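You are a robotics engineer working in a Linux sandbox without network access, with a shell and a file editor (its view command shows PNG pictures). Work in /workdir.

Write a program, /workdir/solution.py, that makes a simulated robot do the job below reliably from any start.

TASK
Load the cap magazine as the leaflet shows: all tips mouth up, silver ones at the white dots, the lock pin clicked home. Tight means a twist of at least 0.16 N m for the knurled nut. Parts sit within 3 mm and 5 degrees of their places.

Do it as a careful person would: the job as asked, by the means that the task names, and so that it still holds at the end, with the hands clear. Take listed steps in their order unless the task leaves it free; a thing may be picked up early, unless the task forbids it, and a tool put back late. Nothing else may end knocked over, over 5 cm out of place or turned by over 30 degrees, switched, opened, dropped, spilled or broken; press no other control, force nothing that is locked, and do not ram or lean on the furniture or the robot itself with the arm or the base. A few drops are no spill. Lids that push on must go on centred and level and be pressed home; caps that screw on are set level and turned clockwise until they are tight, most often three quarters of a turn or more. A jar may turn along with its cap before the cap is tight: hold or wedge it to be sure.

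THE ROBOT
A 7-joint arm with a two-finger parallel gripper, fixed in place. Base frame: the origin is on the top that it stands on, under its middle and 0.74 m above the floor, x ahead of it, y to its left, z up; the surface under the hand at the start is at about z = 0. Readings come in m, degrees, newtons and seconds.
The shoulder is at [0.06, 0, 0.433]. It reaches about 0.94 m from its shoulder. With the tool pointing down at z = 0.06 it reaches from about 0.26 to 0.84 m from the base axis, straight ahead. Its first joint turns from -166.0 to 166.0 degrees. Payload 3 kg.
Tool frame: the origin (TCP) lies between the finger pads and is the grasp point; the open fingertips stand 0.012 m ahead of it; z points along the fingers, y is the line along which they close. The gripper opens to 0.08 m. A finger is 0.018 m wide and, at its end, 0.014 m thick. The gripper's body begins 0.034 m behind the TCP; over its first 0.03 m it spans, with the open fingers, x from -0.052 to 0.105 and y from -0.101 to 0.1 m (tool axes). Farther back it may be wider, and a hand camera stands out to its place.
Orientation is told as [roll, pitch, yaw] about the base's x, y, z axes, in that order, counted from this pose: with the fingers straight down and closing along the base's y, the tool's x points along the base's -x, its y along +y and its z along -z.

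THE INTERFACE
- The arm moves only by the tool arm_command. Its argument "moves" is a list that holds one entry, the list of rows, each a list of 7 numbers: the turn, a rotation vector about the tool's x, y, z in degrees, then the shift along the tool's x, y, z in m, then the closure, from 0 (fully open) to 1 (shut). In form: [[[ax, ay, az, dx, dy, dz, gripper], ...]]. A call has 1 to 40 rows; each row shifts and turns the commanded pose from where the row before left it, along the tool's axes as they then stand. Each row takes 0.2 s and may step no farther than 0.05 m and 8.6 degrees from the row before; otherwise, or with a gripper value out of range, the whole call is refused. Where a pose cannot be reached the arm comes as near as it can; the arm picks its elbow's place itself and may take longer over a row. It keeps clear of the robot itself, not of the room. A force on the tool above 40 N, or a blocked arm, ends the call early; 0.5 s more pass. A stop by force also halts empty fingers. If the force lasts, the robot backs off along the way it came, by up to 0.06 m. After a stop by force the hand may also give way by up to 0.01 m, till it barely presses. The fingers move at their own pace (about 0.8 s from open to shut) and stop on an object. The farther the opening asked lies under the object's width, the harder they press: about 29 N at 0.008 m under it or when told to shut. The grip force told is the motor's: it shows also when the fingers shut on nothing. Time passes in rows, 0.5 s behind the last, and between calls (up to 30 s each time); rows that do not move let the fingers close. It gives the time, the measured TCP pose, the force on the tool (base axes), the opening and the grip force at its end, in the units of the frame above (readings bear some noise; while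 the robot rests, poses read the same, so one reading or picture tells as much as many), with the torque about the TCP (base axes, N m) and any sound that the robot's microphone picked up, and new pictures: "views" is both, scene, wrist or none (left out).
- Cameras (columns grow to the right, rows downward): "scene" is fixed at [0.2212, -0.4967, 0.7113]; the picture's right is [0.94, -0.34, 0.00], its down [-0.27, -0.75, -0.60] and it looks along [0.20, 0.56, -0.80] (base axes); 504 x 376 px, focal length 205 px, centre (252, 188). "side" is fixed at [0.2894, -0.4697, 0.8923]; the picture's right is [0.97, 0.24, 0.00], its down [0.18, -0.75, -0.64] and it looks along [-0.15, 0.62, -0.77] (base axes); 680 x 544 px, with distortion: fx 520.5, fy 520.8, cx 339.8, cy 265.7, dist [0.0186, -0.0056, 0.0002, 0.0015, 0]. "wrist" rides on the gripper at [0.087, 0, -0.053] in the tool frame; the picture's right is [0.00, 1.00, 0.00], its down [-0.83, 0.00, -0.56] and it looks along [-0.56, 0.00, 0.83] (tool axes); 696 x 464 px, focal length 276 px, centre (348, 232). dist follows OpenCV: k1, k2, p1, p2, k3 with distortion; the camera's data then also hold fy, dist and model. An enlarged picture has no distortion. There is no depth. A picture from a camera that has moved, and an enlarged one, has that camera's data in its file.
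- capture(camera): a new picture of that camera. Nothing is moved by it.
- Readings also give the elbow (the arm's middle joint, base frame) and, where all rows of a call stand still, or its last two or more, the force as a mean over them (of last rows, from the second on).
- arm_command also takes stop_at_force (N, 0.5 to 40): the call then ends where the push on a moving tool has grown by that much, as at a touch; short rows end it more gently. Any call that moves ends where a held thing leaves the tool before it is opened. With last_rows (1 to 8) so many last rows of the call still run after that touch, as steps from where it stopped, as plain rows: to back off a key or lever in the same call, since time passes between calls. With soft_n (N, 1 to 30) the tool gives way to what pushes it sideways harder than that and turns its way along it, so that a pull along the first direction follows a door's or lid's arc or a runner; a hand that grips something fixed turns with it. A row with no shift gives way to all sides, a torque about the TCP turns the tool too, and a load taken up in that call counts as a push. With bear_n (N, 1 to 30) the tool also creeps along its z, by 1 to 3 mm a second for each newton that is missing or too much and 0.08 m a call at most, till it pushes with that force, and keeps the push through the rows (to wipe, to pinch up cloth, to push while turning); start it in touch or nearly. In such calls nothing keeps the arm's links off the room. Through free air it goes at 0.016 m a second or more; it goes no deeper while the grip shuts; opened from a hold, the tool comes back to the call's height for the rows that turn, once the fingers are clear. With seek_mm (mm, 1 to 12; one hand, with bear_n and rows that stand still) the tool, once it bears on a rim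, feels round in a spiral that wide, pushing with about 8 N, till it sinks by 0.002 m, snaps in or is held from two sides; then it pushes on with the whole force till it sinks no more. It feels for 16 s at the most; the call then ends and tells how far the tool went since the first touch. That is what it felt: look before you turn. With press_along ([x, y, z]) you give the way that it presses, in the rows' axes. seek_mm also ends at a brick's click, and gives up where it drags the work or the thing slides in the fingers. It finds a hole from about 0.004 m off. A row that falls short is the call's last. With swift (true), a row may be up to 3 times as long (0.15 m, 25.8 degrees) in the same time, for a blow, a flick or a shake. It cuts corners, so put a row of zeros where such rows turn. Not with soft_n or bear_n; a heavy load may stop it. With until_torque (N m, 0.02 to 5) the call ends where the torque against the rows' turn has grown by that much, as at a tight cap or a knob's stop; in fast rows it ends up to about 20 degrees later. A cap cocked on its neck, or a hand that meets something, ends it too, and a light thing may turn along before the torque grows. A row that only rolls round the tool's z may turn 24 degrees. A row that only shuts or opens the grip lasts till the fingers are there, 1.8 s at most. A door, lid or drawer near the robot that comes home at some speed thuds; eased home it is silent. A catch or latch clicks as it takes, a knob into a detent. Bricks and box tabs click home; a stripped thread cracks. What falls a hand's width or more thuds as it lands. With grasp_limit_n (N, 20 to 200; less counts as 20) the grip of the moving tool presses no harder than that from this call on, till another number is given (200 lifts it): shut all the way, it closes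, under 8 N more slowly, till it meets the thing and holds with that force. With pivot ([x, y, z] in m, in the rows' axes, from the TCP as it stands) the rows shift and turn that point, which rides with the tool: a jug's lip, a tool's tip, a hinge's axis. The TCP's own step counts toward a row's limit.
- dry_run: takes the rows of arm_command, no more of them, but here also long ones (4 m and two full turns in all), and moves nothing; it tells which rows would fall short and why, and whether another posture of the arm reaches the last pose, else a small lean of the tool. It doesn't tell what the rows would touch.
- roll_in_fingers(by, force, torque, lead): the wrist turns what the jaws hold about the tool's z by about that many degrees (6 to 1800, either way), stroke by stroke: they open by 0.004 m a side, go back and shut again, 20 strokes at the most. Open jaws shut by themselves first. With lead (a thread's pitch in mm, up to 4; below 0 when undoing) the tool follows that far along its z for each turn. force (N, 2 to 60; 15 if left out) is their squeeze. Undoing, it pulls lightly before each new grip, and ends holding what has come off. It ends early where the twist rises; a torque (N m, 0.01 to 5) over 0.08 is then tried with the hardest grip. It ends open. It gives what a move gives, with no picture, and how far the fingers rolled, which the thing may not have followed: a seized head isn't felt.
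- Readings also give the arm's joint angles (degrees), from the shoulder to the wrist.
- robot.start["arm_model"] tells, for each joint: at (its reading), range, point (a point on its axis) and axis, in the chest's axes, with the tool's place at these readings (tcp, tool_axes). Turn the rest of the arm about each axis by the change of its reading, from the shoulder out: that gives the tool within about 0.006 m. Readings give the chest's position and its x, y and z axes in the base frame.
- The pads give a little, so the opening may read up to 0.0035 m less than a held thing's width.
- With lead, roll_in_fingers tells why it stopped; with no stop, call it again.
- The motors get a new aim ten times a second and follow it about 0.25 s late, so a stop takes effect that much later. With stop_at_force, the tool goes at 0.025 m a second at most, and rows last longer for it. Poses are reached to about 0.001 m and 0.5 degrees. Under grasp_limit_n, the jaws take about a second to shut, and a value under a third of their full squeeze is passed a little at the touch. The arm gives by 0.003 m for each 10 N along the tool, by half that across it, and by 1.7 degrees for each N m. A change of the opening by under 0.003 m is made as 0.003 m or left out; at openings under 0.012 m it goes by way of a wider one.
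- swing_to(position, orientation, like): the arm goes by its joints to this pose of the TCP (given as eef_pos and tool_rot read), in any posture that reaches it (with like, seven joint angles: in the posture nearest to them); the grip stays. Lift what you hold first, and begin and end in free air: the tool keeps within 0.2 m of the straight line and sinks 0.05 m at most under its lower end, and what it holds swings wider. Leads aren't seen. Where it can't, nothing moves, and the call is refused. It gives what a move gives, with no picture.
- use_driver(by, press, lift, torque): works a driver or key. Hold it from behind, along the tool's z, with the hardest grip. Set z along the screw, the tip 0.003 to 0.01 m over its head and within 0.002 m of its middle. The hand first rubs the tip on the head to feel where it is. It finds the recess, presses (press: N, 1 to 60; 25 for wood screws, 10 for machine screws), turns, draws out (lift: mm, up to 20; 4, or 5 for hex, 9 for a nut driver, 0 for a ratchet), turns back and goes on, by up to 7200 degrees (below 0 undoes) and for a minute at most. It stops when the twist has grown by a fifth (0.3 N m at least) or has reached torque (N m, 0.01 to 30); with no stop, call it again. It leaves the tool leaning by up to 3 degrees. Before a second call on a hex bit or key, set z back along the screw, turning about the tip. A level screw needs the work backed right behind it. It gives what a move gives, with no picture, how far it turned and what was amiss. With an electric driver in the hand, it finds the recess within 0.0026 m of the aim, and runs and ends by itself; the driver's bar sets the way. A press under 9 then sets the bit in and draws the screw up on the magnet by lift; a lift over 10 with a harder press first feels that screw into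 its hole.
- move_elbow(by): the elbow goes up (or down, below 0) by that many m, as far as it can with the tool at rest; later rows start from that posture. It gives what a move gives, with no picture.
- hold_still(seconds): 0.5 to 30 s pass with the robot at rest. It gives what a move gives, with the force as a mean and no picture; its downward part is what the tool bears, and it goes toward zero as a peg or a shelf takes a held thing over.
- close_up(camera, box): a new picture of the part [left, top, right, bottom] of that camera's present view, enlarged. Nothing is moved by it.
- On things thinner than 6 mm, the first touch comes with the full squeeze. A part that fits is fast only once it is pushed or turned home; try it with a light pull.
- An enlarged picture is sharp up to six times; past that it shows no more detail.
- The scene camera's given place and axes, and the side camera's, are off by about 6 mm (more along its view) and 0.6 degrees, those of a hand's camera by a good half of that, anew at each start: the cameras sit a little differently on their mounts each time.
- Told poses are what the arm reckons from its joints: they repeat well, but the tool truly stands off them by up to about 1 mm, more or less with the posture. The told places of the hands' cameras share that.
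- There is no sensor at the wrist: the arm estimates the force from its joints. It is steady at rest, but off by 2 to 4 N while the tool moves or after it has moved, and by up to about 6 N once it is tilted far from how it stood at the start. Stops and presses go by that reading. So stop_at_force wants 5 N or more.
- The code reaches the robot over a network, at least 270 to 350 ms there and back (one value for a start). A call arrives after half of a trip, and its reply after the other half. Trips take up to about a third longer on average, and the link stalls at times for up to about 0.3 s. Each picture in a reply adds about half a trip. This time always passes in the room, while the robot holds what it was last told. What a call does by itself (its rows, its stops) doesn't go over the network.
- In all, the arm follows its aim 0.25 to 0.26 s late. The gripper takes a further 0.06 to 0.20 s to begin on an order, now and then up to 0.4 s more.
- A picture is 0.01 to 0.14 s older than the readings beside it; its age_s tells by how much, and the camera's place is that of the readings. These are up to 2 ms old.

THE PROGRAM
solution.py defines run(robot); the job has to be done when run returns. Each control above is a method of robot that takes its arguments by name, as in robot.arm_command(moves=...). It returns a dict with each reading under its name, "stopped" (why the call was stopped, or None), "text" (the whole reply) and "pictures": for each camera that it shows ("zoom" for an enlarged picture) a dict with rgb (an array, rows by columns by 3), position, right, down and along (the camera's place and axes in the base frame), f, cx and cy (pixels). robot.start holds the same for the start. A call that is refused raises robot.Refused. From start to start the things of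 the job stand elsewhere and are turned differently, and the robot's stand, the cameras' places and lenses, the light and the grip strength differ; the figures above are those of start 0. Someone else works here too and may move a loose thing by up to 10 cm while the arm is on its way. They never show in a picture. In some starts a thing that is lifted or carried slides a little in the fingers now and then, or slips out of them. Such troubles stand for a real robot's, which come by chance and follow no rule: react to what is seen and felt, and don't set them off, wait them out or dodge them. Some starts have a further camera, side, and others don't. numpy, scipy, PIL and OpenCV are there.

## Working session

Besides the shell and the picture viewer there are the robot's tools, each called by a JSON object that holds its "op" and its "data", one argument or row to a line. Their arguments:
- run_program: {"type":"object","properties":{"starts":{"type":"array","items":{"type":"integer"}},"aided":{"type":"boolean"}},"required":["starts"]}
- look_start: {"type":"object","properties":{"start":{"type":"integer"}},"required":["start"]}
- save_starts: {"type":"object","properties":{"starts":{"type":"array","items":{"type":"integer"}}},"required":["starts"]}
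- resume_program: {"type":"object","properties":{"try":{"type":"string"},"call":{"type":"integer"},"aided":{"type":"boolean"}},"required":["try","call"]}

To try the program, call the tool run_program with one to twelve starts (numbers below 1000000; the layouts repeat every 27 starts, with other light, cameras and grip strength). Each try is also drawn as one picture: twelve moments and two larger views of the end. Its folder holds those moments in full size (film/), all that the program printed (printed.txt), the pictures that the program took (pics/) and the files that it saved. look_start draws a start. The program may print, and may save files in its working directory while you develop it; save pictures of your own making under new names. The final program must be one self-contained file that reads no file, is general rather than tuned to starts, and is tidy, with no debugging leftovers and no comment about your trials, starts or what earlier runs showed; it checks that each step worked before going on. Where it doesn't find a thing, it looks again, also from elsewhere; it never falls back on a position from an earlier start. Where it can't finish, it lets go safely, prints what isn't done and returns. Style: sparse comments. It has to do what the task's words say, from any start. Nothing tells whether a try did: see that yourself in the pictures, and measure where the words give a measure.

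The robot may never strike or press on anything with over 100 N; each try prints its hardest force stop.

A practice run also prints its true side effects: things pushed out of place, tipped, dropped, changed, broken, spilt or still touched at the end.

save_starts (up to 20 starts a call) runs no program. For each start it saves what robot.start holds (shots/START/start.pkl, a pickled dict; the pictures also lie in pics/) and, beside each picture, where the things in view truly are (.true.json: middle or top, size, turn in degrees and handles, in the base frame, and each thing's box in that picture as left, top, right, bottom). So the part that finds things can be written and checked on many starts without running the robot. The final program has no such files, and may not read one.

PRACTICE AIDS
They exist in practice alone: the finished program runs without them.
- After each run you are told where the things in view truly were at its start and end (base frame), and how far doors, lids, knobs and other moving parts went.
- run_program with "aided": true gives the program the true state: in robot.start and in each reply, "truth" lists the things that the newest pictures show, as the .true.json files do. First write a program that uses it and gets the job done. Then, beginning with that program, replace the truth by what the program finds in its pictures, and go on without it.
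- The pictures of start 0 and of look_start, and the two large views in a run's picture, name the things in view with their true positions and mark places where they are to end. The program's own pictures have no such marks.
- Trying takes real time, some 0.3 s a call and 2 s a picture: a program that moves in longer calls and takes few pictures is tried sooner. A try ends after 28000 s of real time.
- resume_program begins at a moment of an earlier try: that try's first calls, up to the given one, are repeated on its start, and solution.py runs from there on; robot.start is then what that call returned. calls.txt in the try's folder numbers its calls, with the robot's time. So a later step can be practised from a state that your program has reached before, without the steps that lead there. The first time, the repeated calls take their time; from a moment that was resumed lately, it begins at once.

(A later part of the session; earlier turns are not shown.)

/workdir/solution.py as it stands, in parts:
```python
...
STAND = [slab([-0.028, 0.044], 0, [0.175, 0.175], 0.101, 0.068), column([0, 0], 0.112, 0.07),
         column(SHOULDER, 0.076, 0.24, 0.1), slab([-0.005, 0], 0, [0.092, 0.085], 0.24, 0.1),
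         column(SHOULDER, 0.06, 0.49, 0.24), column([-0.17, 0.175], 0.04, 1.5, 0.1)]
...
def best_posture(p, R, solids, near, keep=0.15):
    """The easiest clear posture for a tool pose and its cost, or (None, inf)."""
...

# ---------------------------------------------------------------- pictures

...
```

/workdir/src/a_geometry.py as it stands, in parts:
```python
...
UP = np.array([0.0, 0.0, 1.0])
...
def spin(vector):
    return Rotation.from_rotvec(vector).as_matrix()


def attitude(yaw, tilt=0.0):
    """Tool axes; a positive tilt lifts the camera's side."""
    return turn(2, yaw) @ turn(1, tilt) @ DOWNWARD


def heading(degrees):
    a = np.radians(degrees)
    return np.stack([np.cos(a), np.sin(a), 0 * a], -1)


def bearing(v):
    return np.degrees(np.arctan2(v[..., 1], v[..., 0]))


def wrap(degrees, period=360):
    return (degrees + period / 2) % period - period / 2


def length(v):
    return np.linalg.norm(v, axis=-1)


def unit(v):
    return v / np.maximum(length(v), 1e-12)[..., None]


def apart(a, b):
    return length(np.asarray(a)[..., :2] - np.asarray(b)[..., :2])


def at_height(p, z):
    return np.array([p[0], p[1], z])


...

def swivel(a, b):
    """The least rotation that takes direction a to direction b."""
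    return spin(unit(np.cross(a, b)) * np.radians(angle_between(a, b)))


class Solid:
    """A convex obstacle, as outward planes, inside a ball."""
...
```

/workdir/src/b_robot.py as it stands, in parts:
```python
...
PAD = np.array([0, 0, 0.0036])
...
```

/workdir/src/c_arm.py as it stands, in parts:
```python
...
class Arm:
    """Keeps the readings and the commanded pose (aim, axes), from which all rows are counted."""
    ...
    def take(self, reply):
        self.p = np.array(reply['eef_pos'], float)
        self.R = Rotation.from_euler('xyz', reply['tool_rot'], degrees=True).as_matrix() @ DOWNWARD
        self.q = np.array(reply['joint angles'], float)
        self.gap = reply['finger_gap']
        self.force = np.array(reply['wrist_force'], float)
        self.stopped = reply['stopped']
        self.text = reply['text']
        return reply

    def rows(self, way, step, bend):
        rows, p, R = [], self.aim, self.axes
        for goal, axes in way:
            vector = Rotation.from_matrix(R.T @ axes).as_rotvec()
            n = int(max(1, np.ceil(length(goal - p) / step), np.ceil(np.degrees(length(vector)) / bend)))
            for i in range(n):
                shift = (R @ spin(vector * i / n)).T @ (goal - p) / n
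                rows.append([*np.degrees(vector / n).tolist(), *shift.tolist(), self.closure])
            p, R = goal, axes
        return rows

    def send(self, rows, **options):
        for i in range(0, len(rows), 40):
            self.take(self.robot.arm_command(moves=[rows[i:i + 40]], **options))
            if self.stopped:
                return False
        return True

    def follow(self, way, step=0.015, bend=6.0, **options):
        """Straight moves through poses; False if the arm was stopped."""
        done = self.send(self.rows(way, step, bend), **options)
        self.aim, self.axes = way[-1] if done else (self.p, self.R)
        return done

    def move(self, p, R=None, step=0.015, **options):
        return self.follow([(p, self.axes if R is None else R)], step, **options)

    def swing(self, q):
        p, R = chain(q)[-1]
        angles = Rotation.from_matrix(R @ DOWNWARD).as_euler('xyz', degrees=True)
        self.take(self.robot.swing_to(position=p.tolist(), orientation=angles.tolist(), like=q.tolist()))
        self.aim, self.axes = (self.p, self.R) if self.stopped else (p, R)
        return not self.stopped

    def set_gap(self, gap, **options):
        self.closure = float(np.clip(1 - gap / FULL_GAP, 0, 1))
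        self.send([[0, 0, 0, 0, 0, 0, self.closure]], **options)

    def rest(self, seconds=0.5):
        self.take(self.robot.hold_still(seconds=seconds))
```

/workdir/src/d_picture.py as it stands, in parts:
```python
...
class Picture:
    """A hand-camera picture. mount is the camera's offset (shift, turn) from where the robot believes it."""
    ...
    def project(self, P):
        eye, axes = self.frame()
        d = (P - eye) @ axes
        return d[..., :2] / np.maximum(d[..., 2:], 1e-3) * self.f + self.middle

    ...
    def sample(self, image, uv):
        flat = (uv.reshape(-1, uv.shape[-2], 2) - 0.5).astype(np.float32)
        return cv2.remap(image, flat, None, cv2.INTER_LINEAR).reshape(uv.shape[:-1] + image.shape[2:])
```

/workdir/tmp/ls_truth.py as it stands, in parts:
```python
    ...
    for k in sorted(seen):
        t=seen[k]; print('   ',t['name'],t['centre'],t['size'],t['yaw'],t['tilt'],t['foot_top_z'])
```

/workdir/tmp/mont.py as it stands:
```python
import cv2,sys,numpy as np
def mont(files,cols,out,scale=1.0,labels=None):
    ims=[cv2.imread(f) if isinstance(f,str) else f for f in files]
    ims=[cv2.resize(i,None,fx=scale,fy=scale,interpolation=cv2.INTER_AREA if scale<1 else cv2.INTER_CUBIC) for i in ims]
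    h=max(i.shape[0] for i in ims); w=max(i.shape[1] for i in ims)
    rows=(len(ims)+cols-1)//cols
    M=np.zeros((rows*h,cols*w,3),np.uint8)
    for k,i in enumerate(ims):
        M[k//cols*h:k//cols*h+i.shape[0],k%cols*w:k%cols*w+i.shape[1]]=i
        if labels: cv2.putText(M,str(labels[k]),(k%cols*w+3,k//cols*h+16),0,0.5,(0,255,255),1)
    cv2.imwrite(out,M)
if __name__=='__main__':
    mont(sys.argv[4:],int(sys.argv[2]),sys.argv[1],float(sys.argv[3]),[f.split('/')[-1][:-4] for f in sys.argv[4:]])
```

```bash
cd /workdir; cat > dev/common.py <<'E'
import pickle
DRUM, DRUMYAW = [0.4771, 0.1589], -135.2
np.set_printoptions(precision=4, suppress=True, linewidth=160)
class X(Arm):
    def say(a, n):
        extra = [l for l in a.text.split('\n') if l.split(':')[0] not in ('time_s','eef_pos','tool_rot','wrist_force','mean force','wrist_torque','finger_gap','grasp_force','joint angles','elbow','chest position','chest axes')]
        print(n, (a.p * 1000).round(1), 'aim', ((a.aim - a.p) * 1000).round(1), 'F', a.force.round(1), 'gap', round(a.gap * 1000, 1), ' | '.join(extra).replace("the commanded pose now lies on the row's line, as far along as the tool got", '').replace('the force on the tool changed by as much as was asked','FORCE'), a.text.split('\n')[0])
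    def goto(a, p, R, z=0.16):
        a.move(at_height(a.aim, z), step=0.03)
        q, c = best_posture(at_height(p, z), R, STAND + [Solid([UP], [0 * UP])], a.q); a.swing(q); a.move(p, R, 0.02)
    def shot(a, n):
        r = a.robot.capture(camera='wrist'); cv2.imwrite(n + '.png', r['pictures']['wrist']['rgb'][..., ::-1])
        d = dict(r['pictures']['wrist']); d['gap'] = a.gap; d['truth'] = r.get('truth'); pickle.dump(d, open(n + '.pkl', 'wb')); return r.get('truth')
    def settle(a, p, tol=0.00025):
        for i in range(4):
            a.rest(); e = p - a.p
            if length(e[:2]) < tol: break
            a.move(a.aim + e)
        print('settled', i, (e * 1000).round(1))
    def near(a, n, name, p):
        t = [t for t in a.shot(n) if name in t['name']]
        if t: t = min(t, key=lambda t: apart(np.array(t['centre']), p)); print('  T', t['name'], t['centre'], t['yaw'], t['tilt'], t['foot_top_z'])
E
cat > x.sh <<'E'
#!/bin/bash
cd /workdir; cat src/[a-d]_* dev/common.py dev/$1.py > solution.py
E
python3 - <<'E'
import re
s=open('/workdir/src/c_arm.py').read()
a=s.index('    def rows('); b=s.index('    def move(')
s=s[:a]+'''    def follow(self, way, step=0.015, bend=6.0, **options):
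        """Straight moves through poses; False if the arm was stopped."""
        poses, rows = [(self.aim, self.axes)], []
        for goal, axes in way:
            p, R = poses[-1]
            vector = Rotation.from_matrix(R.T @ axes).as_rotvec()
            n = int(max(1, np.ceil(length(goal - p) / step), np.ceil(np.degrees(length(vector)) / bend)))
            for i in range(1, n + 1):
                shift = poses[-1][1].T @ (goal - p) / n
                rows.append([*np.degrees(vector / n).tolist(), *shift.tolist(), self.closure])
                poses.append((p + (goal - p) * i / n, R @ spin(vector * i / n)))
        for first in range(0, len(rows), 40):
            self.take(self.robot.arm_command(moves=[rows[first:first + 40]], **options))
            if self.stopped:
                row = re.search(r'row (\\d+)', self.stopped)
                k = min(first + (int(row[1]) if row else 1), len(rows))
                (start, _), (end, self.axes) = poses[k - 1], poses[k]
                self.aim = start + unit(end - start) * ((self.p - start) @ unit(end - start))
                if length(self.aim - self.p) > 0.003 or rotation_between(self.axes, self.R) > 1.5:
                    self.aim, self.axes = self.p, self.R
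                return False
        self.aim, self.axes = poses[-1]
        return True

'''+s[b:]
s=s.replace("        self.send([[0, 0, 0, 0, 0, 0, self.closure]], **options)","        self.move(self.aim, **options)")
open('/workdir/src/c_arm.py','w').write(s)
s=open('/workdir/src/a_geometry.py').read()
s=s.replace('''def swivel(''','''def rotation_between(A, B):
    return np.degrees(np.arccos(np.clip(((A * B).sum((-1, -2)) - 1) / 2, -1, 1)))


def swivel(''')
open('/workdir/src/a_geometry.py','w').write(s)
E
cat > dev/e7.py <<'E'
def run(robot):
    a = X(robot)
    C = np.array([*DRUM, 0]); U = DRUMYAW
    W = np.array([0.405, 0.374, 0.0263]); d = wrap(U - 170); y0 = 10
    a.set_gap(0.05)
    a.goto(W + 0.03 * UP, attitude(y0)); a.move(W, step=0.005); a.set_gap(0)
    for k, off in enumerate([(0.001, 0), (0, 0.0025), (-0.002, -0.001)]):
        P = C + [*off, 0]
        if k == 0: a.goto(at_height(P, 0.115), attitude(y0 + d))
        else: a.move(at_height(a.aim, 0.115), step=.008); a.move(at_height(P, 0.115), attitude(y0 + d))
        a.settle(at_height(P, 0.115))
        if not a.move(at_height(a.aim, 0.085), step=0.003, stop_at_force=7):
            a.say('touch'); a.take(robot.arm_command(moves=[[[0] * 6 + [1]] * 3], bear_n=10, seek_mm=4)); a.say('seek'); a.aim, a.axes = a.p, a.R
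        a.move(at_height(a.aim, 0.051), step=0.004, stop_at_force=15); a.say('down')
    a.set_gap(0.05); a.move(at_height(a.aim, 0.12)); a.near('placed', 'wheel', C)
    tips = [(0.559, 0.486), (0.485, 0.487), (0.573, 0.352), (0.583, 0.416)]
    for k, (t, off) in enumerate(zip(tips, [0, 0.001, 0.002, 0.003])):
        ang = U + [54, 90, 198, 234][k]
        P = C + 0.047 * heading(ang) + off * heading(ang + 45); yaw = wrap(ang + 90 - 20, 180) + 20
        T = np.array([*t, 0.026]); a.set_gap(0.034); a.goto(T + 0.03 * UP, attitude(40), 0.13); a.move(T, step=.005); a.set_gap(0); a.say('grip tip')
        if k == 0: a.shot('tipgrip')
        a.goto(at_height(P, 0.072), attitude(yaw), 0.13); a.settle(at_height(P, 0.072))
        if k == 0: a.shot('tipover')
        a.move(at_height(a.aim, 0.051), step=0.002, stop_at_force=8); a.say(f'tip down {off}')
        a.set_gap(0.023); a.move(at_height(a.aim, 0.11)); a.near(f'tip{k}', 'tip', P); print(C + 0.047 * heading(ang))
    V = np.array([0.298, 0.071, 0.0173]); d = wrap(U - 150); y0 = -20
    a.set_gap(0.05); a.goto(V + 0.03 * UP, attitude(y0)); a.shot('coverhover'); a.move(V, step=0.005); a.set_gap(0); a.say('cover grip')
    a.move(at_height(a.aim, 0.06)); a.near('coverheld', 'cover', a.p)
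    a.goto(at_height(C, 0.105), attitude(y0 + d)); a.settle(at_height(C, 0.105)); a.shot('coverover')
    if not a.move(at_height(a.aim, 0.078), step=0.003, stop_at_force=7):
        a.say('touch'); a.take(robot.arm_command(moves=[[[0] * 6 + [1]] * 3], bear_n=10, seek_mm=4)); a.say('seek'); a.aim, a.axes = a.p, a.R
    a.move(at_height(a.aim, 0.066), step=0.002, stop_at_force=10); a.say('down')
    a.set_gap(0.05); a.move(at_height(a.aim, 0.13)); a.near('coverplaced', 'cover', C)
    N = np.array([0.665, 0.25, 0.018]); a.goto(N + 0.03 * UP, attitude(20)); a.move(N, step=.005); a.set_gap(0); a.say('nut grip')
    a.goto(at_height(C, 0.11), attitude(20)); a.settle(at_height(C, 0.11)); a.near('nutover', 'nut', C)
    a.move(at_height(a.aim, 0.085), step=0.002, stop_at_force=6); a.say('nut touch'); a.near('nuttouch', 'nut', C)
    for i in range(3):
        a.take(robot.roll_in_fingers(by=1800, force=20, torque=0.25, lead=1.25)); a.say('rolled'); a.near(f'nut{i}', 'nut', C)
E
./x.sh e7
```

```text
(no output)
```

{"op": "run_program", "data": {
  "starts": [1],
  "aided": true
}}

```text
start 1: the program crashed; ended at 209 s after 128 calls; force stops 1, the hardest at 40 N; side effects: rev cover is still touched; picture: runs/014_start1/film.png
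truly, at the start (base frame, m): pocket wheel middle [0.405, 0.374, 0.013], turned 170.0 degrees; copper tip middle [0.559, 0.486, 0.012], turned -95.0 degrees; copper tip middle [0.485, 0.487, 0.012], turned 52.0 degrees; copper tip middle [0.573, 0.352, 0.012], turned -121.0 degrees; copper tip middle [0.744, 0.39, 0.016], turned -171.0 degrees; copper tip middle [0.583, 0.416, 0.012], turned -8.0 degrees; copper tip middle [0.75, 0.351, 0.016], turned -171.0 degrees; silver tip middle [0.16, -0.073, 0.012], turned 50.0 degrees; silver tip middle [0.208, -0.028, 0.016], turned -124.0 degrees; silver tip middle [0.246, -0.25, 0.012], turned -111.0 degrees; silver tip middle [0.242, -0.05, 0.016], turned -124.0 degrees; drum cover middle [0.298, 0.071, 0.009], turned 150.0 degrees; knurled nut middle [0.665, 0.25, 0.008], turned -55.0 degrees; lock pin middle [0.373, -0.102, 0.008], turned -104.0 degrees; pin block middle [0.417, -0.021, 0.011], turned -135.0 degrees; leaflet middle [0.671, -0.069, 0.133], turned -124.0 degrees
truly, at the end (base frame, m): pocket wheel middle [0.477, 0.16, 0.039], turned -134.0 degrees; copper tip middle [0.485, 0.113, 0.038], turned -126.0 degrees; copper tip middle [0.511, 0.127, 0.038], turned 58.0 degrees; copper tip middle [0.498, 0.202, 0.038], turned 172.0 degrees; copper tip middle [0.744, 0.39, 0.016], turned -171.0 degrees; copper tip middle [0.469, 0.206, 0.038], turned -39.0 degrees; copper tip middle [0.75, 0.351, 0.016], turned -171.0 degrees; silver tip middle [0.16, -0.073, 0.012], turned 50.0 degrees; silver tip middle [0.208, -0.028, 0.016], turned -124.0 degrees; silver tip middle [0.246, -0.25, 0.012], turned -111.0 degrees; silver tip middle [0.242, -0.05, 0.016], turned -124.0 degrees; drum cover middle [0.299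, 0.073, 0.151], turned 150.0 degrees; knurled nut middle [0.665, 0.25, 0.008], turned -55.0 degrees; lock pin middle [0.373, -0.102, 0.008], turned -104.0 degrees; pin block middle [0.417, -0.021, 0.011], turned -135.0 degrees; coated tip block middle [0.214, -0.056, 0.008], turned -124.0 degrees
0.126, 0.038] 58.0 0 [0.026, 0.049]
[0.5102 0.1256 0.    ]
grip tip [572.8 351.9  25.4] aim [0.2 0.1 0.6] F [-1.1 -0.2 -0.3] gap 14.6 joints allow a turn about the tool's z of: [160.0, -240.0] | stops so far: 1, the hardest at 40 N time_s: 138.6
settled 3 [0.1 0.  0. ]
tip down 0.002 [497.8 202.3  51.7] aim [ 0.2  0.3 -0.7] F [-2.7 -4.   0.7] gap 14.6 joints allow a turn about the tool's z of: [110.0, -310.0] | stops so far: 1, the hardest at 40 N time_s: 155.7
  T copper tip [0.498, 0.202, 0.038] 172.0 0 [0.026, 0.049]
[0.4986 0.2007 0.    ]
grip tip [582.9 416.   26.2] aim [ 0.1  0.  -0.2] F [-0.3  0.4 -0.1] gap 14.6 joints allow a turn about the tool's z of: [150.0, -240.0] | stops so far: 1, the hardest at 40 N time_s: 169.1
settled 3 [ 0.4  0.  -0.4]
tip down 0.003 [467.9 206.1  51.9] aim [-0.1  0.9  0. ] F [ 0.  -0.7  0.6] gap 14.6 joints allow a turn about the tool's z of: [150.0, -280.0] | stops so far: 1, the hardest at 40 N | stopped in row 11: FORCE;  time_s: 187.3
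  T copper tip [0.469, 0.206, 0.038] -39.0 0 [0.026, 0.049]
[0.4699 0.2053 0.    ]
cover grip [297.7  70.8  17.7] aim [ 0.3  0.2 -0.4] F [-0.3 -0.3  0.5] gap 26.5 joints allow a turn about the tool's z of: [240.0, -200.0] | stops so far: 1, the hardest at 40 N time_s: 204.3
  T drum cover [0.299, 0.073, 0.051] 150.0 0 [0.042, 0.061]
Traceback (most recent call last):
  File "solution.py", line 393, in run
    a.goto(at_height(C, 0.105), attitude(y0 + d)); a.settle(at_height(C, 0.105)); a.shot('coverover')
    ~~~~~~^^^^^^^^^^^^^^^^^^^^^^^^^^^^^^^^^^^^^^^
  File "solution.py", line 352, in goto
    q, c = best_posture(at_height(p, z), R, STAND + [Solid([UP], [0 * UP])], a.q); a.swing(q); a.move(p, R, 0.02)
                                                                                   ~~~~~~~^^^
  File "solution.py", line 285, in swing
    self.take(self.robot.swing_to(position=p.tolist(), orientation=angles.tolist(), like=q.tolist()))
              ~~~~~~~~~~~~~~~~~~~^^^^^^^^^^^^^^^^^^^^^^^^^^^^^^^^^^^^^^^^^^^^^^^^^^^^^^^^^^^^^^^^^^^
Refused: it found no way there; nothing moved
```

```bash
cd /workdir; head -32 runs/014_start1/printed.txt | sed 's/joints allow[^|]*|//' | cut -c1-420; python3 tmp/mont.py tmp/m.png 3 0.66 runs/014_start1/{placed,tipgrip,tipover,tip3,coverhover,coverheld}.png
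```

```text
settled 3 [0.  0.1 0. ]
down [477.6 158.3  52. ] aim [ 0.9  0.4 -1. ] F [-6.5  0.6  1.7] gap 29.6 joints allow a turn about the tool's z of: [210.0, -220.0] time_s: 31.8
settled 3 [-0.3 -0.1  0. ]
touch [476.1 161.5  94.2] aim [0.5 0.  0. ] F [-1.2  0.1 -2.1] gap 29.6  stopped in row 10: FORCE;  time_s: 47.7
seek [477.3 158.4  52.2] aim [-0.7  3.1 42. ] F [-0.2  0.2 -2.2] gap 29.6  the tool went since the first touch: [0.0008, -0.0029, -0.0419] | stopped in row 3: it sank and bears again, or is held from two sides; the commanded pose is now the measured one time_s: 55.2
down [477.5 158.5  51.9] aim [-0.2 -0.1 -0.9] F [-1.4 -0.3  3.2] gap 29.6 joints allow a turn about the tool's z of: [210.0, -220.0] time_s: 56.2
settled 0 [ 0.  -0.1  0.1]
down [476.6 158.4  51.8] aim [-1.5 -0.5 -0.8] F [ 3.   2.  -0.9] gap 29.6 joints allow a turn about the tool's z of: [210.0, -220.0] time_s: 66.7
  T pocket wheel [0.477, 0.159, 0.039] -135.0 0 [0.026, 0.051]
grip tip [558.7 486.   25.8] aim [0.3 0.  0.2] F [-0.1 -0.9  0. ] gap 14.6 joints allow a turn about the tool's z of: [140.0, -240.0] time_s: 81.2
settled 0 [0.1 0.1 0.3]
tip down 0 [484.  112.6  51.8] aim [ 0.3 -0.1 -0.8] F [-0.2 -0.2  1.4] gap 14.6 joints allow a turn about the tool's z of: [160.0, -270.0] time_s: 92.5
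  T copper tip [0.484, 0.113, 0.038] -126.0 0 [0.026, 0.049]
[0.4843 0.1125 0.    ]
grip tip [484.7 486.8  26.4] aim [ 0.3  0.2 -0.4] F [-1.   0.3 -0.4] gap 14.6 joints allow a turn about the tool's z of: [140.0, -250.0] time_s: 107.4
settled 3 [ 0.  -0.4 -0.2]
tip down 0.001 [511.3 124.8  52.2] aim [-0.2  0.1 -1.2] F [-3.  -0.9  3.1] gap 14.6 joints allow a turn about the tool's z of: [200.0, -230.0] time_s: 125.2
  T copper tip [0.511, 0.126, 0.038] 58.0 0 [0.026, 0.049]
[0.5102 0.1256 0.    ]
grip tip [572.8 351.9  25.4] aim [0.2 0.1 0.6] F [-1.1 -0.2 -0.3] gap 14.6  stops so far: 1, the hardest at 40 N time_s: 138.6
settled 3 [0.1 0.  0. ]
tip down 0.002 [497.8 202.3  51.7] aim [ 0.2  0.3 -0.7] F [-2.7 -4.   0.7] gap 14.6  stops so far: 1, the hardest at 40 N time_s: 155.7
  T copper tip [0.498, 0.202, 0.038] 172.0 0 [0.026, 0.049]
[0.4986 0.2007 0.    ]
grip tip [582.9 416.   26.2] aim [ 0.1  0.  -0.2] F [-0.3  0.4 -0.1] gap 14.6  stops so far: 1, the hardest at 40 N time_s: 169.1
settled 3 [ 0.4  0.  -0.4]
tip down 0.003 [467.9 206.1  51.9] aim [-0.1  0.9  0. ] F [ 0.  -0.7  0.6] gap 14.6  stops so far: 1, the hardest at 40 N | stopped in row 11: FORCE;  time_s: 187.3
  T copper tip [0.469, 0.206, 0.038] -39.0 0 [0.026, 0.049]
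[0.4699 0.2053 0.    ]
cover grip [297.7  70.8  17.7] aim [ 0.3  0.2 -0.4] F [-0.3 -0.3  0.5] gap 26.5  stops so far: 1, the hardest at 40 N time_s: 204.3
  T drum cover [0.299, 0.073, 0.051] 150.0 0 [0.042, 0.061]
Traceback (most recent call last):
```

View /workdir/tmp/m.png

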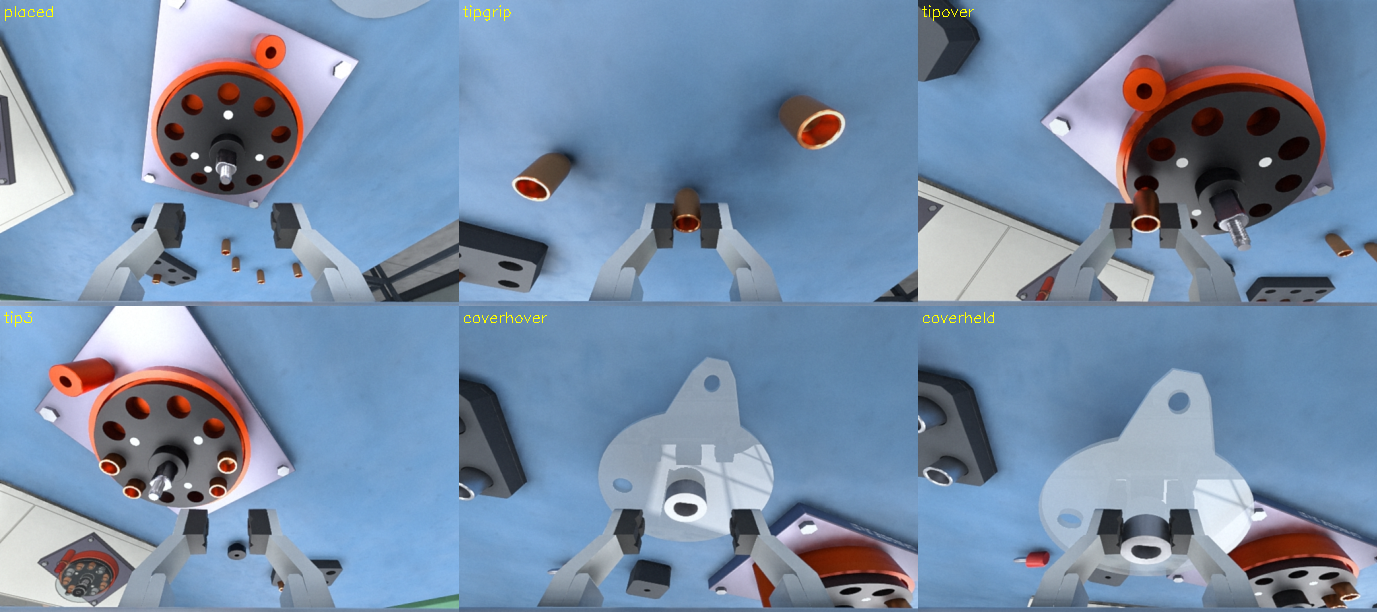

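```bash
cd /workdir; sed -n 68,92p runs/014_start1/calls.txt | tr '\n' ';'; echo; tail -5 runs/014_start1/calls.txt; ls runs/014_start1/film
```

```text
68 117.3 s arm_command;69 118.7 s hold_still;70 119.7 s arm_command;71 121.1 s hold_still;72 122.1 s arm_command;73 125.2 s arm_command;74 126.5 s arm_command;75 128.2 s arm_command;76 128.5 s capture;77 130.1 s arm_command;78 131.4 s arm_command;79 133.5 s swing_to;80 135.1 s arm_command;81 137.2 s arm_command;82 138.6 s arm_command;83 140.5 s arm_command;84 142.8 s swing_to;85 144.2 s arm_command;86 145.6 s hold_still;87 146.6 s arm_command;88 148.0 s hold_still;89 149.0 s arm_command;90 150.3 s hold_still;91 151.4 s arm_command;92 152.7 s hold_still;
123 202.8 s arm_command
124 204.3 s arm_command
125 205.7 s arm_command
126 206.1 s capture
127 208.0 s arm_command
00_0s.png
01_18s.png
02_29s.png
03_48s.png
04_67s.png
05_83s.png
06_94s.png
07_114s.png
08_135s.png
09_159s.png
10_177s.png
11_209s.png
```

View /workdir/runs/014_start1/film.png

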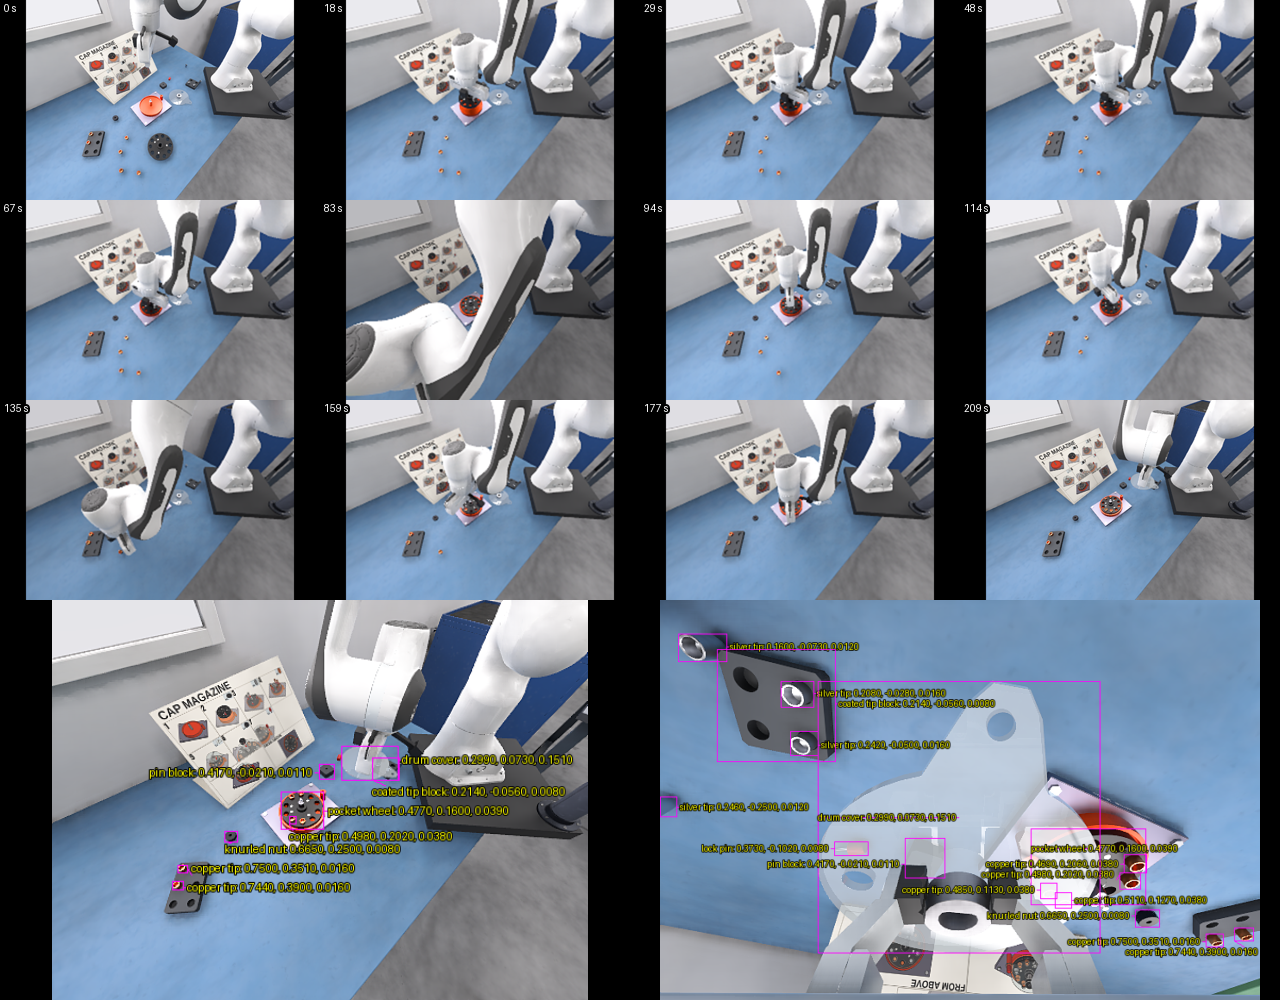

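```bash
cd /workdir; python3 - <<'E'
s=open('dev/common.py').read()
s=s.replace("class X(Arm):\n","""class X(Arm):
    n = 0; stops = ''
    def take(a, reply):
        Arm.take(a, reply); a.n += 1
        st = ''.join(l for l in a.text.split('\\n') if l.startswith('stops so far'))
        if st != a.stops: a.stops = st; a.say('!!! ' + st)
        return reply
""").replace("'chest axes')","'chest axes','stops so far',\"joints allow a turn about the tool's z of\")")
s=s.replace("a.swing(q); a.move(p, R, 0.02)","(a.swing(q) if a.swings else a.move(at_height(p, z), R, 0.04)); a.move(p, R, 0.02)").replace("    n = 0;","    swings = False; n = 0;")
open('dev/common.py','w').write(s)
s=open('dev/e7.py').read()
s=s.replace("V = np.array([0.298, 0.071, 0.0173])","a.swings = False; V = np.array([0.298, 0.071, 0.0173]) - 0.0138 * heading(150)").replace("a = X(robot)","a = X(robot); a.swings = True")
open('dev/e7.py','w').write(s)
E
./x.sh e7
```

```text
(no output)
```

{"op": "run_program", "data": {
  "starts": [1],
  "aided": true
}}

```text
start 1: the program ran to its end; ended at 410 s after 156 calls; force stops 0; side effects: none; picture: runs/015_start1/film.png
truly, at the start (base frame, m): pocket wheel middle [0.405, 0.374, 0.013], turned 170.0 degrees; copper tip middle [0.559, 0.486, 0.012], turned -95.0 degrees; copper tip middle [0.485, 0.487, 0.012], turned 52.0 degrees; copper tip middle [0.573, 0.352, 0.012], turned -121.0 degrees; copper tip middle [0.744, 0.39, 0.016], turned -171.0 degrees; copper tip middle [0.583, 0.416, 0.012], turned -8.0 degrees; copper tip middle [0.75, 0.351, 0.016], turned -171.0 degrees; silver tip middle [0.16, -0.073, 0.012], turned 50.0 degrees; silver tip middle [0.208, -0.028, 0.016], turned -124.0 degrees; silver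 tip middle [0.246, -0.25, 0.012], turned -111.0 degrees; silver tip middle [0.242, -0.05, 0.016], turned -124.0 degrees; drum cover middle [0.298, 0.071, 0.009], turned 150.0 degrees; knurled nut middle [0.665, 0.25, 0.008], turned -55.0 degrees; lock pin middle [0.373, -0.102, 0.008], turned -104.0 degrees; pin block middle [0.417, -0.021, 0.011], turned -135.0 degrees; leaflet middle [0.671, -0.069, 0.133], turned -124.0 degrees
truly, at the end (base frame, m): pocket wheel middle [0.477, 0.16, 0.039], turned -133.0 degrees; copper tip middle [0.485, 0.113, 0.038], turned -126.0 degrees; copper tip middle [0.511, 0.127, 0.038], turned 57.0 degrees; copper tip middle [0.498, 0.202, 0.038], turned 172.0 degrees; copper tip middle [0.744, 0.39, 0.016], turned -171.0 degrees; copper tip middle [0.468, 0.206, 0.038], turned -39.0 degrees; copper tip middle [0.75, 0.351, 0.016], turned -171.0 degrees; silver tip middle [0.16, -0.073, 0.012], turned 50.0 degrees; silver tip middle [0.208, -0.028, 0.016], turned -124.0 degrees; silver tip middle [0.246, -0.25, 0.012], turned -111.0 degrees; silver tip middle [0.242, -0.05, 0.016], turned -124.0 degrees; drum cover middle [0.467, 0.149, 0.06], turned -136.0 degrees; knurled nut middle [0.477, 0.159, 0.077], turned -52.0 degrees; lock pin middle [0.373, -0.102, 0.008], turned -104.0 degrees; pin block middle [0.417, -0.021, 0.011], turned -135.0 degrees; leaflet middle [0.671, -0.069, 0.133], turned -124.0 degrees
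1  0.  -0.2] F [-0.1 -0.1  0.1] gap 14.6  time_s: 80.9
settled 0 [-0.  -0.2 -0.2]
tip down 0 [484.6 112.6  51.8] aim [-0.3 -0.1 -0.8] F [-1.1 -0.3  1.7] gap 14.6  time_s: 92.1
  T copper tip [0.485, 0.113, 0.038] -126.0 0 [0.026, 0.049]
[0.4843 0.1125 0.    ]
grip tip [484.7 487.   26.4] aim [ 0.3  0.  -0.4] F [-0.5 -0.1 -0.2] gap 14.6  time_s: 105.8
settled 3 [-0.3 -0.1  0.2]
tip down 0.001 [510.8 125.6  52.2] aim [ 0.1 -0.1  0. ] F [-1.7 -0.8  0.8] gap 14.6 stopped in row 11: FORCE;  time_s: 125.4
  T copper tip [0.511, 0.126, 0.038] 57.0 0 [0.026, 0.049]
[0.5102 0.1256 0.    ]
grip tip [572.9 352.2  26.2] aim [ 0.1 -0.2 -0.2] F [-1.3 -0.1  0. ] gap 14.6  time_s: 138.2
settled 1 [-0.1 -0.2  0.5]
tip down 0.002 [497.9 202.3  52.1] aim [-0.2  0.  -1.1] F [-1.  -0.9  1.9] gap 14.6  time_s: 150.5
  T copper tip [0.498, 0.202, 0.038] 172.0 0 [0.026, 0.049]
[0.4986 0.2007 0.    ]
grip tip [583.3 416.   26.3] aim [-0.3  0.  -0.3] F [-0.1 -0.2  1.1] gap 14.6  time_s: 163.4
settled 1 [ 0.2 -0.1  0.4]
tip down 0.003 [467.9 206.1  52. ] aim [-0.5  0.7 -1. ] F [ 0.2 -3.6  1. ] gap 14.6  time_s: 175.6
  T copper tip [0.468, 0.206, 0.038] -39.0 0 [0.026, 0.049]
[0.4699 0.2053 0.    ]
cover grip [310.1  64.   18. ] aim [-0.1  0.1 -0.7] F [0.  0.7 0.4] gap 29.3  time_s: 191.6
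  T drum cover [0.298, 0.07, 0.052] 150.0 0 [0.043, 0.061]
settled 3 [-0.4 -0.3 -0.1]
down [477.2 158.7  69.3] aim [-0.7 -0.2 -3.3] F [-2.4 -0.1  6.3] gap 29.3  time_s: 215.2
  T drum cover [0.467, 0.149, 0.06] -136.0 0 [0.051, 0.069]
nut grip [665.  249.6  18.7] aim [ 0.   0.4 -0.7] F [-0.4 -0.3  0.6] gap 28.6  time_s: 228.4
settled 3 [-0.1 -0.4 -0.6]
  T knurled nut [0.477, 0.159, 0.099] -52.0 0 [0.091, 0.107]
nut touch [477.2 159.3  95.3] aim [-0.5 -0.2  0. ] F [ 0.2 -0.5  0.3] gap 28.6 stopped in row 9: FORCE;  time_s: 246.6
  T knurled nut [0.477, 0.159, 0.085] -52.0 0 [0.077, 0.093]
rolled [477.6 159.3  91.1] aim [-0.9 -0.2  4.2] F [-0.1 -0.1 -0.4] gap 44.9 fingers rolled: 1050.0 | strokes: 7 time_s: 311.6
  T knurled nut [0.477, 0.159, 0.081] -22.0 0 [0.073, 0.089]
rolled [477.8 159.7  88. ] aim [-1.1 -0.6  7.3] F [-0.8 -0.8 -0.4] gap 44.9 fingers rolled: 900.0 | strokes: 6 time_s: 373.8
  T knurled nut [0.477, 0.159, 0.078] 158.0 0 [0.07, 0.086]
rolled [478.  159.1  87.1] aim [-1.3  0.   8.2] F [-1.2 -1.1 -0.3] gap 44.9 fingers rolled: 184.0 | strokes: 4 | stopped: the twist at the wrist rose to the torque asked for time_s: 408.9
  T knurled nut [0.477, 0.159, 0.077] -52.0 0 [0.069, 0.085]
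```

```bash
cd /workdir; cat > dev/e8.py <<'E'
def run(robot):
    print(robot.start['text'])
    a = X(robot); a.closure = 1 - 0.034 / 0.08
    T = np.array([0.573, 0.352, 0.026])
    a.say('start'); a.move(T + 0.03 * UP, step=0.02); a.say('a'); a.move(T, step=.005); a.say('b'); a.set_gap(0); a.say('c')
E
./x.sh e8
```

```text
(no output)
```

{"op": "resume_program", "data": {
  "try": "014_start1",
  "call": 79,
  "aided": true
}}

```text
start 1: the program crashed; ended at 134 s after 0 calls; force stops 1, the hardest at 40 N; side effects: none; picture: runs/016_start1/film.png
truly, at the start (base frame, m): pocket wheel middle [0.405, 0.374, 0.013], turned 170.0 degrees; copper tip middle [0.559, 0.486, 0.012], turned -95.0 degrees; copper tip middle [0.485, 0.487, 0.012], turned 52.0 degrees; copper tip middle [0.573, 0.352, 0.012], turned -121.0 degrees; copper tip middle [0.744, 0.39, 0.016], turned -171.0 degrees; copper tip middle [0.583, 0.416, 0.012], turned -8.0 degrees; copper tip middle [0.75, 0.351, 0.016], turned -171.0 degrees; silver tip middle [0.16, -0.073, 0.012], turned 50.0 degrees; silver tip middle [0.208, -0.028, 0.016], turned -124.0 degrees; silver tip middle [0.246, -0.25, 0.012], turned -111.0 degrees; silver tip middle [0.242, -0.05, 0.016], turned -124.0 degrees; drum cover middle [0.298, 0.071, 0.009], turned 150.0 degrees; knurled nut middle [0.665, 0.25, 0.008], turned -55.0 degrees; lock pin middle [0.373, -0.102, 0.008], turned -104.0 degrees; pin block middle [0.417, -0.021, 0.011], turned -135.0 degrees; leaflet middle [0.671, -0.069, 0.133], turned -124.0 degrees
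truly, at the end (base frame, m): pocket wheel middle [0.478, 0.159, 0.039], turned -134.0 degrees; copper tip middle [0.485, 0.113, 0.038], turned -126.0 degrees; copper tip middle [0.511, 0.126, 0.038], turned 58.0 degrees; copper tip middle [0.573, 0.352, 0.012], turned -121.0 degrees; copper tip middle [0.744, 0.39, 0.016], turned -171.0 degrees; copper tip middle [0.583, 0.416, 0.012], turned -8.0 degrees; copper tip middle [0.75, 0.351, 0.016], turned -171.0 degrees; silver tip middle [0.16, -0.073, 0.012], turned 50.0 degrees; silver tip middle [0.208, -0.028, 0.016], turned -124.0 degrees; silver tip middle [0.246, -0.25, 0.012], turned -111.0 degrees; silver tip middle [0.242, -0.05, 0.016], turned -124.0 degrees; drum cover middle [0.298, 0.071, 0.009], turned 150.0 degrees; knurled nut middle [0.665, 0.25, 0.008], turned -55.0 degrees; lock pin middle [0.373, -0.102, 0.008], turned -104.0 degrees; copper tip block middle [0.724, 0.387, 0.008], turned -171.0 degrees; pin block middle [0.417, -0.021, 0.011], turned -135.0 degrees
time_s: 133.5
eef_pos: [0.5728, 0.3525, 0.1299]
tool_rot: [-0.2, 0.2, 39.9]
wrist_force: [-0.5, 0.1, 0.2]
wrist_torque: [0.03, -0.16, -0.04]
finger_gap: 0.0335
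grasp_force: 0.1
joint angles: [33.7, 39.8, 0.8, 109.0, -1.4, 31.4, -4.3]
elbow: [0.2802, 0.1478, 0.6229]
chest position: [-0.0, 0.0001, 0.433]
chest axes: [[1.0, 0.0002, 0.0], [-0.0002, 1.0, 0.0], [0.0, 0.0, 1.0]]
stops so far: 1, the hardest at 40 N
Traceback (most recent call last):
  File "solution.py", line 373, in run
    a = X(robot); a.closure = 1 - 0.034 / 0.08
  File "solution.py", line 242, in __init__
    self.take(robot.start)
    ~~~~~~~~~^^^^^^^^^^^^^
  File "solution.py", line 351, in take
    if st != a.stops: a.stops = st; a.say('!!! ' + st)
                                    ~~~~~^^^^^^^^^^^^^
  File "solution.py", line 355, in say
    print(n, (a.p * 1000).round(1), 'aim', ((a.aim - a.p) * 1000).round(1), 'F', a.force.round(1), 'gap', round(a.gap * 1000, 1), ' | '.join(extra).replace("the commanded pose now lies on the row's line, as far along as the tool got", '').replace('the force on the tool changed by as much as was asked','FORCE'), a.text.split('\n')[0])
                                             ^^^^^
AttributeError: 'X' object has no attribute 'aim'
```

```bash
cd /workdir; cat > solution.py <<'E'
def run(robot):
    print(robot.start['text'])
E
```

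```text
(no output)
```

{"op": "resume_program", "data": {
  "try": "014_start1",
  "call": 74,
  "aided": true
}}

```text
start 1: the program ran to its end; ended at 127 s after 0 calls; force stops 1, the hardest at 40 N; side effects: none; picture: runs/017_start1/film.png
truly, at the start (base frame, m): pocket wheel middle [0.405, 0.374, 0.013], turned 170.0 degrees; copper tip middle [0.559, 0.486, 0.012], turned -95.0 degrees; copper tip middle [0.485, 0.487, 0.012], turned 52.0 degrees; copper tip middle [0.573, 0.352, 0.012], turned -121.0 degrees; copper tip middle [0.744, 0.39, 0.016], turned -171.0 degrees; copper tip middle [0.583, 0.416, 0.012], turned -8.0 degrees; copper tip middle [0.75, 0.351, 0.016], turned -171.0 degrees; silver tip middle [0.16, -0.073, 0.012], turned 50.0 degrees; silver tip middle [0.208, -0.028, 0.016], turned -124.0 degrees; silver tip middle [0.246, -0.25, 0.012], turned -111.0 degrees; silver tip middle [0.242, -0.05, 0.016], turned -124.0 degrees; drum cover middle [0.298, 0.071, 0.009], turned 150.0 degrees; knurled nut middle [0.665, 0.25, 0.008], turned -55.0 degrees; lock pin middle [0.373, -0.102, 0.008], turned -104.0 degrees; pin block middle [0.417, -0.021, 0.011], turned -135.0 degrees; leaflet middle [0.671, -0.069, 0.133], turned -124.0 degrees
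truly, at the end (base frame, m): pocket wheel middle [0.478, 0.159, 0.039], turned -134.0 degrees; copper tip middle [0.485, 0.113, 0.038], turned -126.0 degrees; copper tip middle [0.511, 0.126, 0.038], turned 58.0 degrees; copper tip middle [0.573, 0.352, 0.012], turned -121.0 degrees; copper tip middle [0.744, 0.39, 0.016], turned -171.0 degrees; copper tip middle [0.583, 0.416, 0.012], turned -8.0 degrees; copper tip middle [0.75, 0.351, 0.016], turned -171.0 degrees; silver tip middle [0.16, -0.073, 0.012], turned 50.0 degrees; silver tip middle [0.208, -0.028, 0.016], turned -124.0 degrees; silver tip middle [0.246, -0.25, 0.012], turned -111.0 degrees; silver tip middle [0.242, -0.05, 0.016], turned -124.0 degrees; drum cover middle [0.298, 0.071, 0.009], turned 150.0 degrees; knurled nut middle [0.665, 0.25, 0.008], turned -55.0 degrees; lock pin middle [0.373, -0.102, 0.008], turned -104.0 degrees; pin block middle [0.417, -0.021, 0.011], turned -135.0 degrees; leaflet middle [0.671, -0.069, 0.133], turned -124.0 degrees
time_s: 126.5
eef_pos: [0.5105, 0.1245, 0.0515]
tool_rot: [0.0, 0.0, 44.9]
wrist_force: [-1.1, -0.1, -0.5]
mean force: [-3.1, -0.95, 3.86]
wrist_torque: [0.08, -0.13, -0.09]
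finger_gap: 0.0225
grasp_force: 0.1
joint angles: [14.0, 37.8, 0.7, 136.4, -4.0, 5.8, -26.4]
elbow: [0.311, 0.063, 0.6319]
joints allow a turn about the tool's z of: [200.0, -230.0]
chest position: [-0.0, -0.0, 0.433]
chest axes: [[1.0, 0.0, 0.0], [0.0, 1.0, 0.0], [0.0, 0.0, 1.0]]
stops so far: 1, the hardest at 40 N
stopped in row 1: the force on the tool passed its limit at 40 N (the readings are from after the stop); the commanded pose is now the measured one
```

```bash
cd /workdir; sed -i "s/if st != a.stops: a.stops = st; a.say('!!! ' + st)/if st != a.stops: a.stops = st; print('!!!', a.n, st, a.stopped)/" dev/common.py; cat > dev/e9.py <<'E'
CAL = np.array([0.00145417, 0.00157658, -0.00083192, -0.00868961, -0.00538045, 0.00227909])
def run(robot):
    a = X(robot); a.closure = 1 - a.gap / 0.08
    C = np.array([*DRUM, 0]); U = DRUMYAW; post = C + 0.08 * heading(U)
    P = np.array([0.373, -0.102, 0.008])
    a.goto(at_height(P, 0.09), attitude(0), 0.14); a.rest()
    pic = Picture(robot.capture(camera='wrist')['pictures']['wrist'], CAL, a.gap)
    g = np.arange(-.03, .03, .0005); G = P + np.stack([*np.meshgrid(g, g), np.zeros((len(g), len(g)))], -1)
    c = pic.sample(pic.rgb.astype(np.float32), pic.project(G)); red = c[..., 0] > 1.6 * c[..., 1]
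    head = G[red].mean(0); d = unit(P - head); print('head', head, bearing(d))
    dy = min((-104 + 90 * k for k in range(4)), key=lambda y: abs(wrap(y - bearing(d)))); d = heading(dy); head = P - 0.010 * d
    th = 46; R = attitude(wrap(dy + 180), th); print('yaw', wrap(dy + 180), R[:, 2], d)
    T = at_height(head, 0.0118) - R @ PAD
    a.set_gap(0.035)
    q, cst = best_posture(T + 0.08 * UP, R, STAND, a.q); print(q, cst); a.move(at_height(a.aim, .14)); a.swing(q)
    a.move(T + 0.015 * UP); a.settle(T + 0.015 * UP); a.move(T, step=.003, stop_at_force=8); a.say('at pin'); a.shot('pin0'); a.set_gap(0); a.say('grip'); a.shot('pin1')
    a.move(T + 0.1 * UP); a.near('pin2', 'lock', a.p)
    hold_axis, hold_head = R.T @ d, R.T @ (head - T)
    R2 = attitude(wrap(U + 180 + 30), th - 90); print(R2 @ hold_axis)
    T2 = at_height(post, 0.055 + 0.0095 + 0.024) - R2 @ hold_head
    q, cst = best_posture(T2 + 0.06 * UP, R2, STAND, a.q); print(q, cst); a.move(at_height(a.aim, .2)); a.swing(q)
    a.move(T2); a.settle(T2); a.near('pin3', 'lock', a.p); print(post)
    a.move(a.aim - 0.026 * UP, step=0.002, stop_at_force=6); a.say('pin down'); a.near('pin4', 'lock', a.p)
    a.set_gap(0.03); a.say('open'); a.move(a.aim + 0.06 * UP); a.near('pin5', 'lock', a.p)
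    a.move(at_height(post, 0.14), attitude(wrap(U + 180))); a.set_gap(0); a.move(at_height(post, 0.11)); a.settle(at_height(post, 0.11))
    a.move(at_height(a.aim, 0.08), step=0.002, stop_at_force=6); a.say('touch'); a.near('pin6', 'lock', a.p)
    for f in (10, 20, 30):
        a.move(at_height(a.aim, 0.075), step=0.001, stop_at_force=f); a.say(f'press {f}'); a.near('pin7', 'lock', a.p)
    a.move(at_height(a.aim, 0.14)); a.near('pin8', 'lock', a.p)
E
./x.sh e9; tail -3 runs/015_start1/calls.txt
```

```text
154 374.1 s capture
155 408.9 s roll_in_fingers
156 409.3 s capture
```

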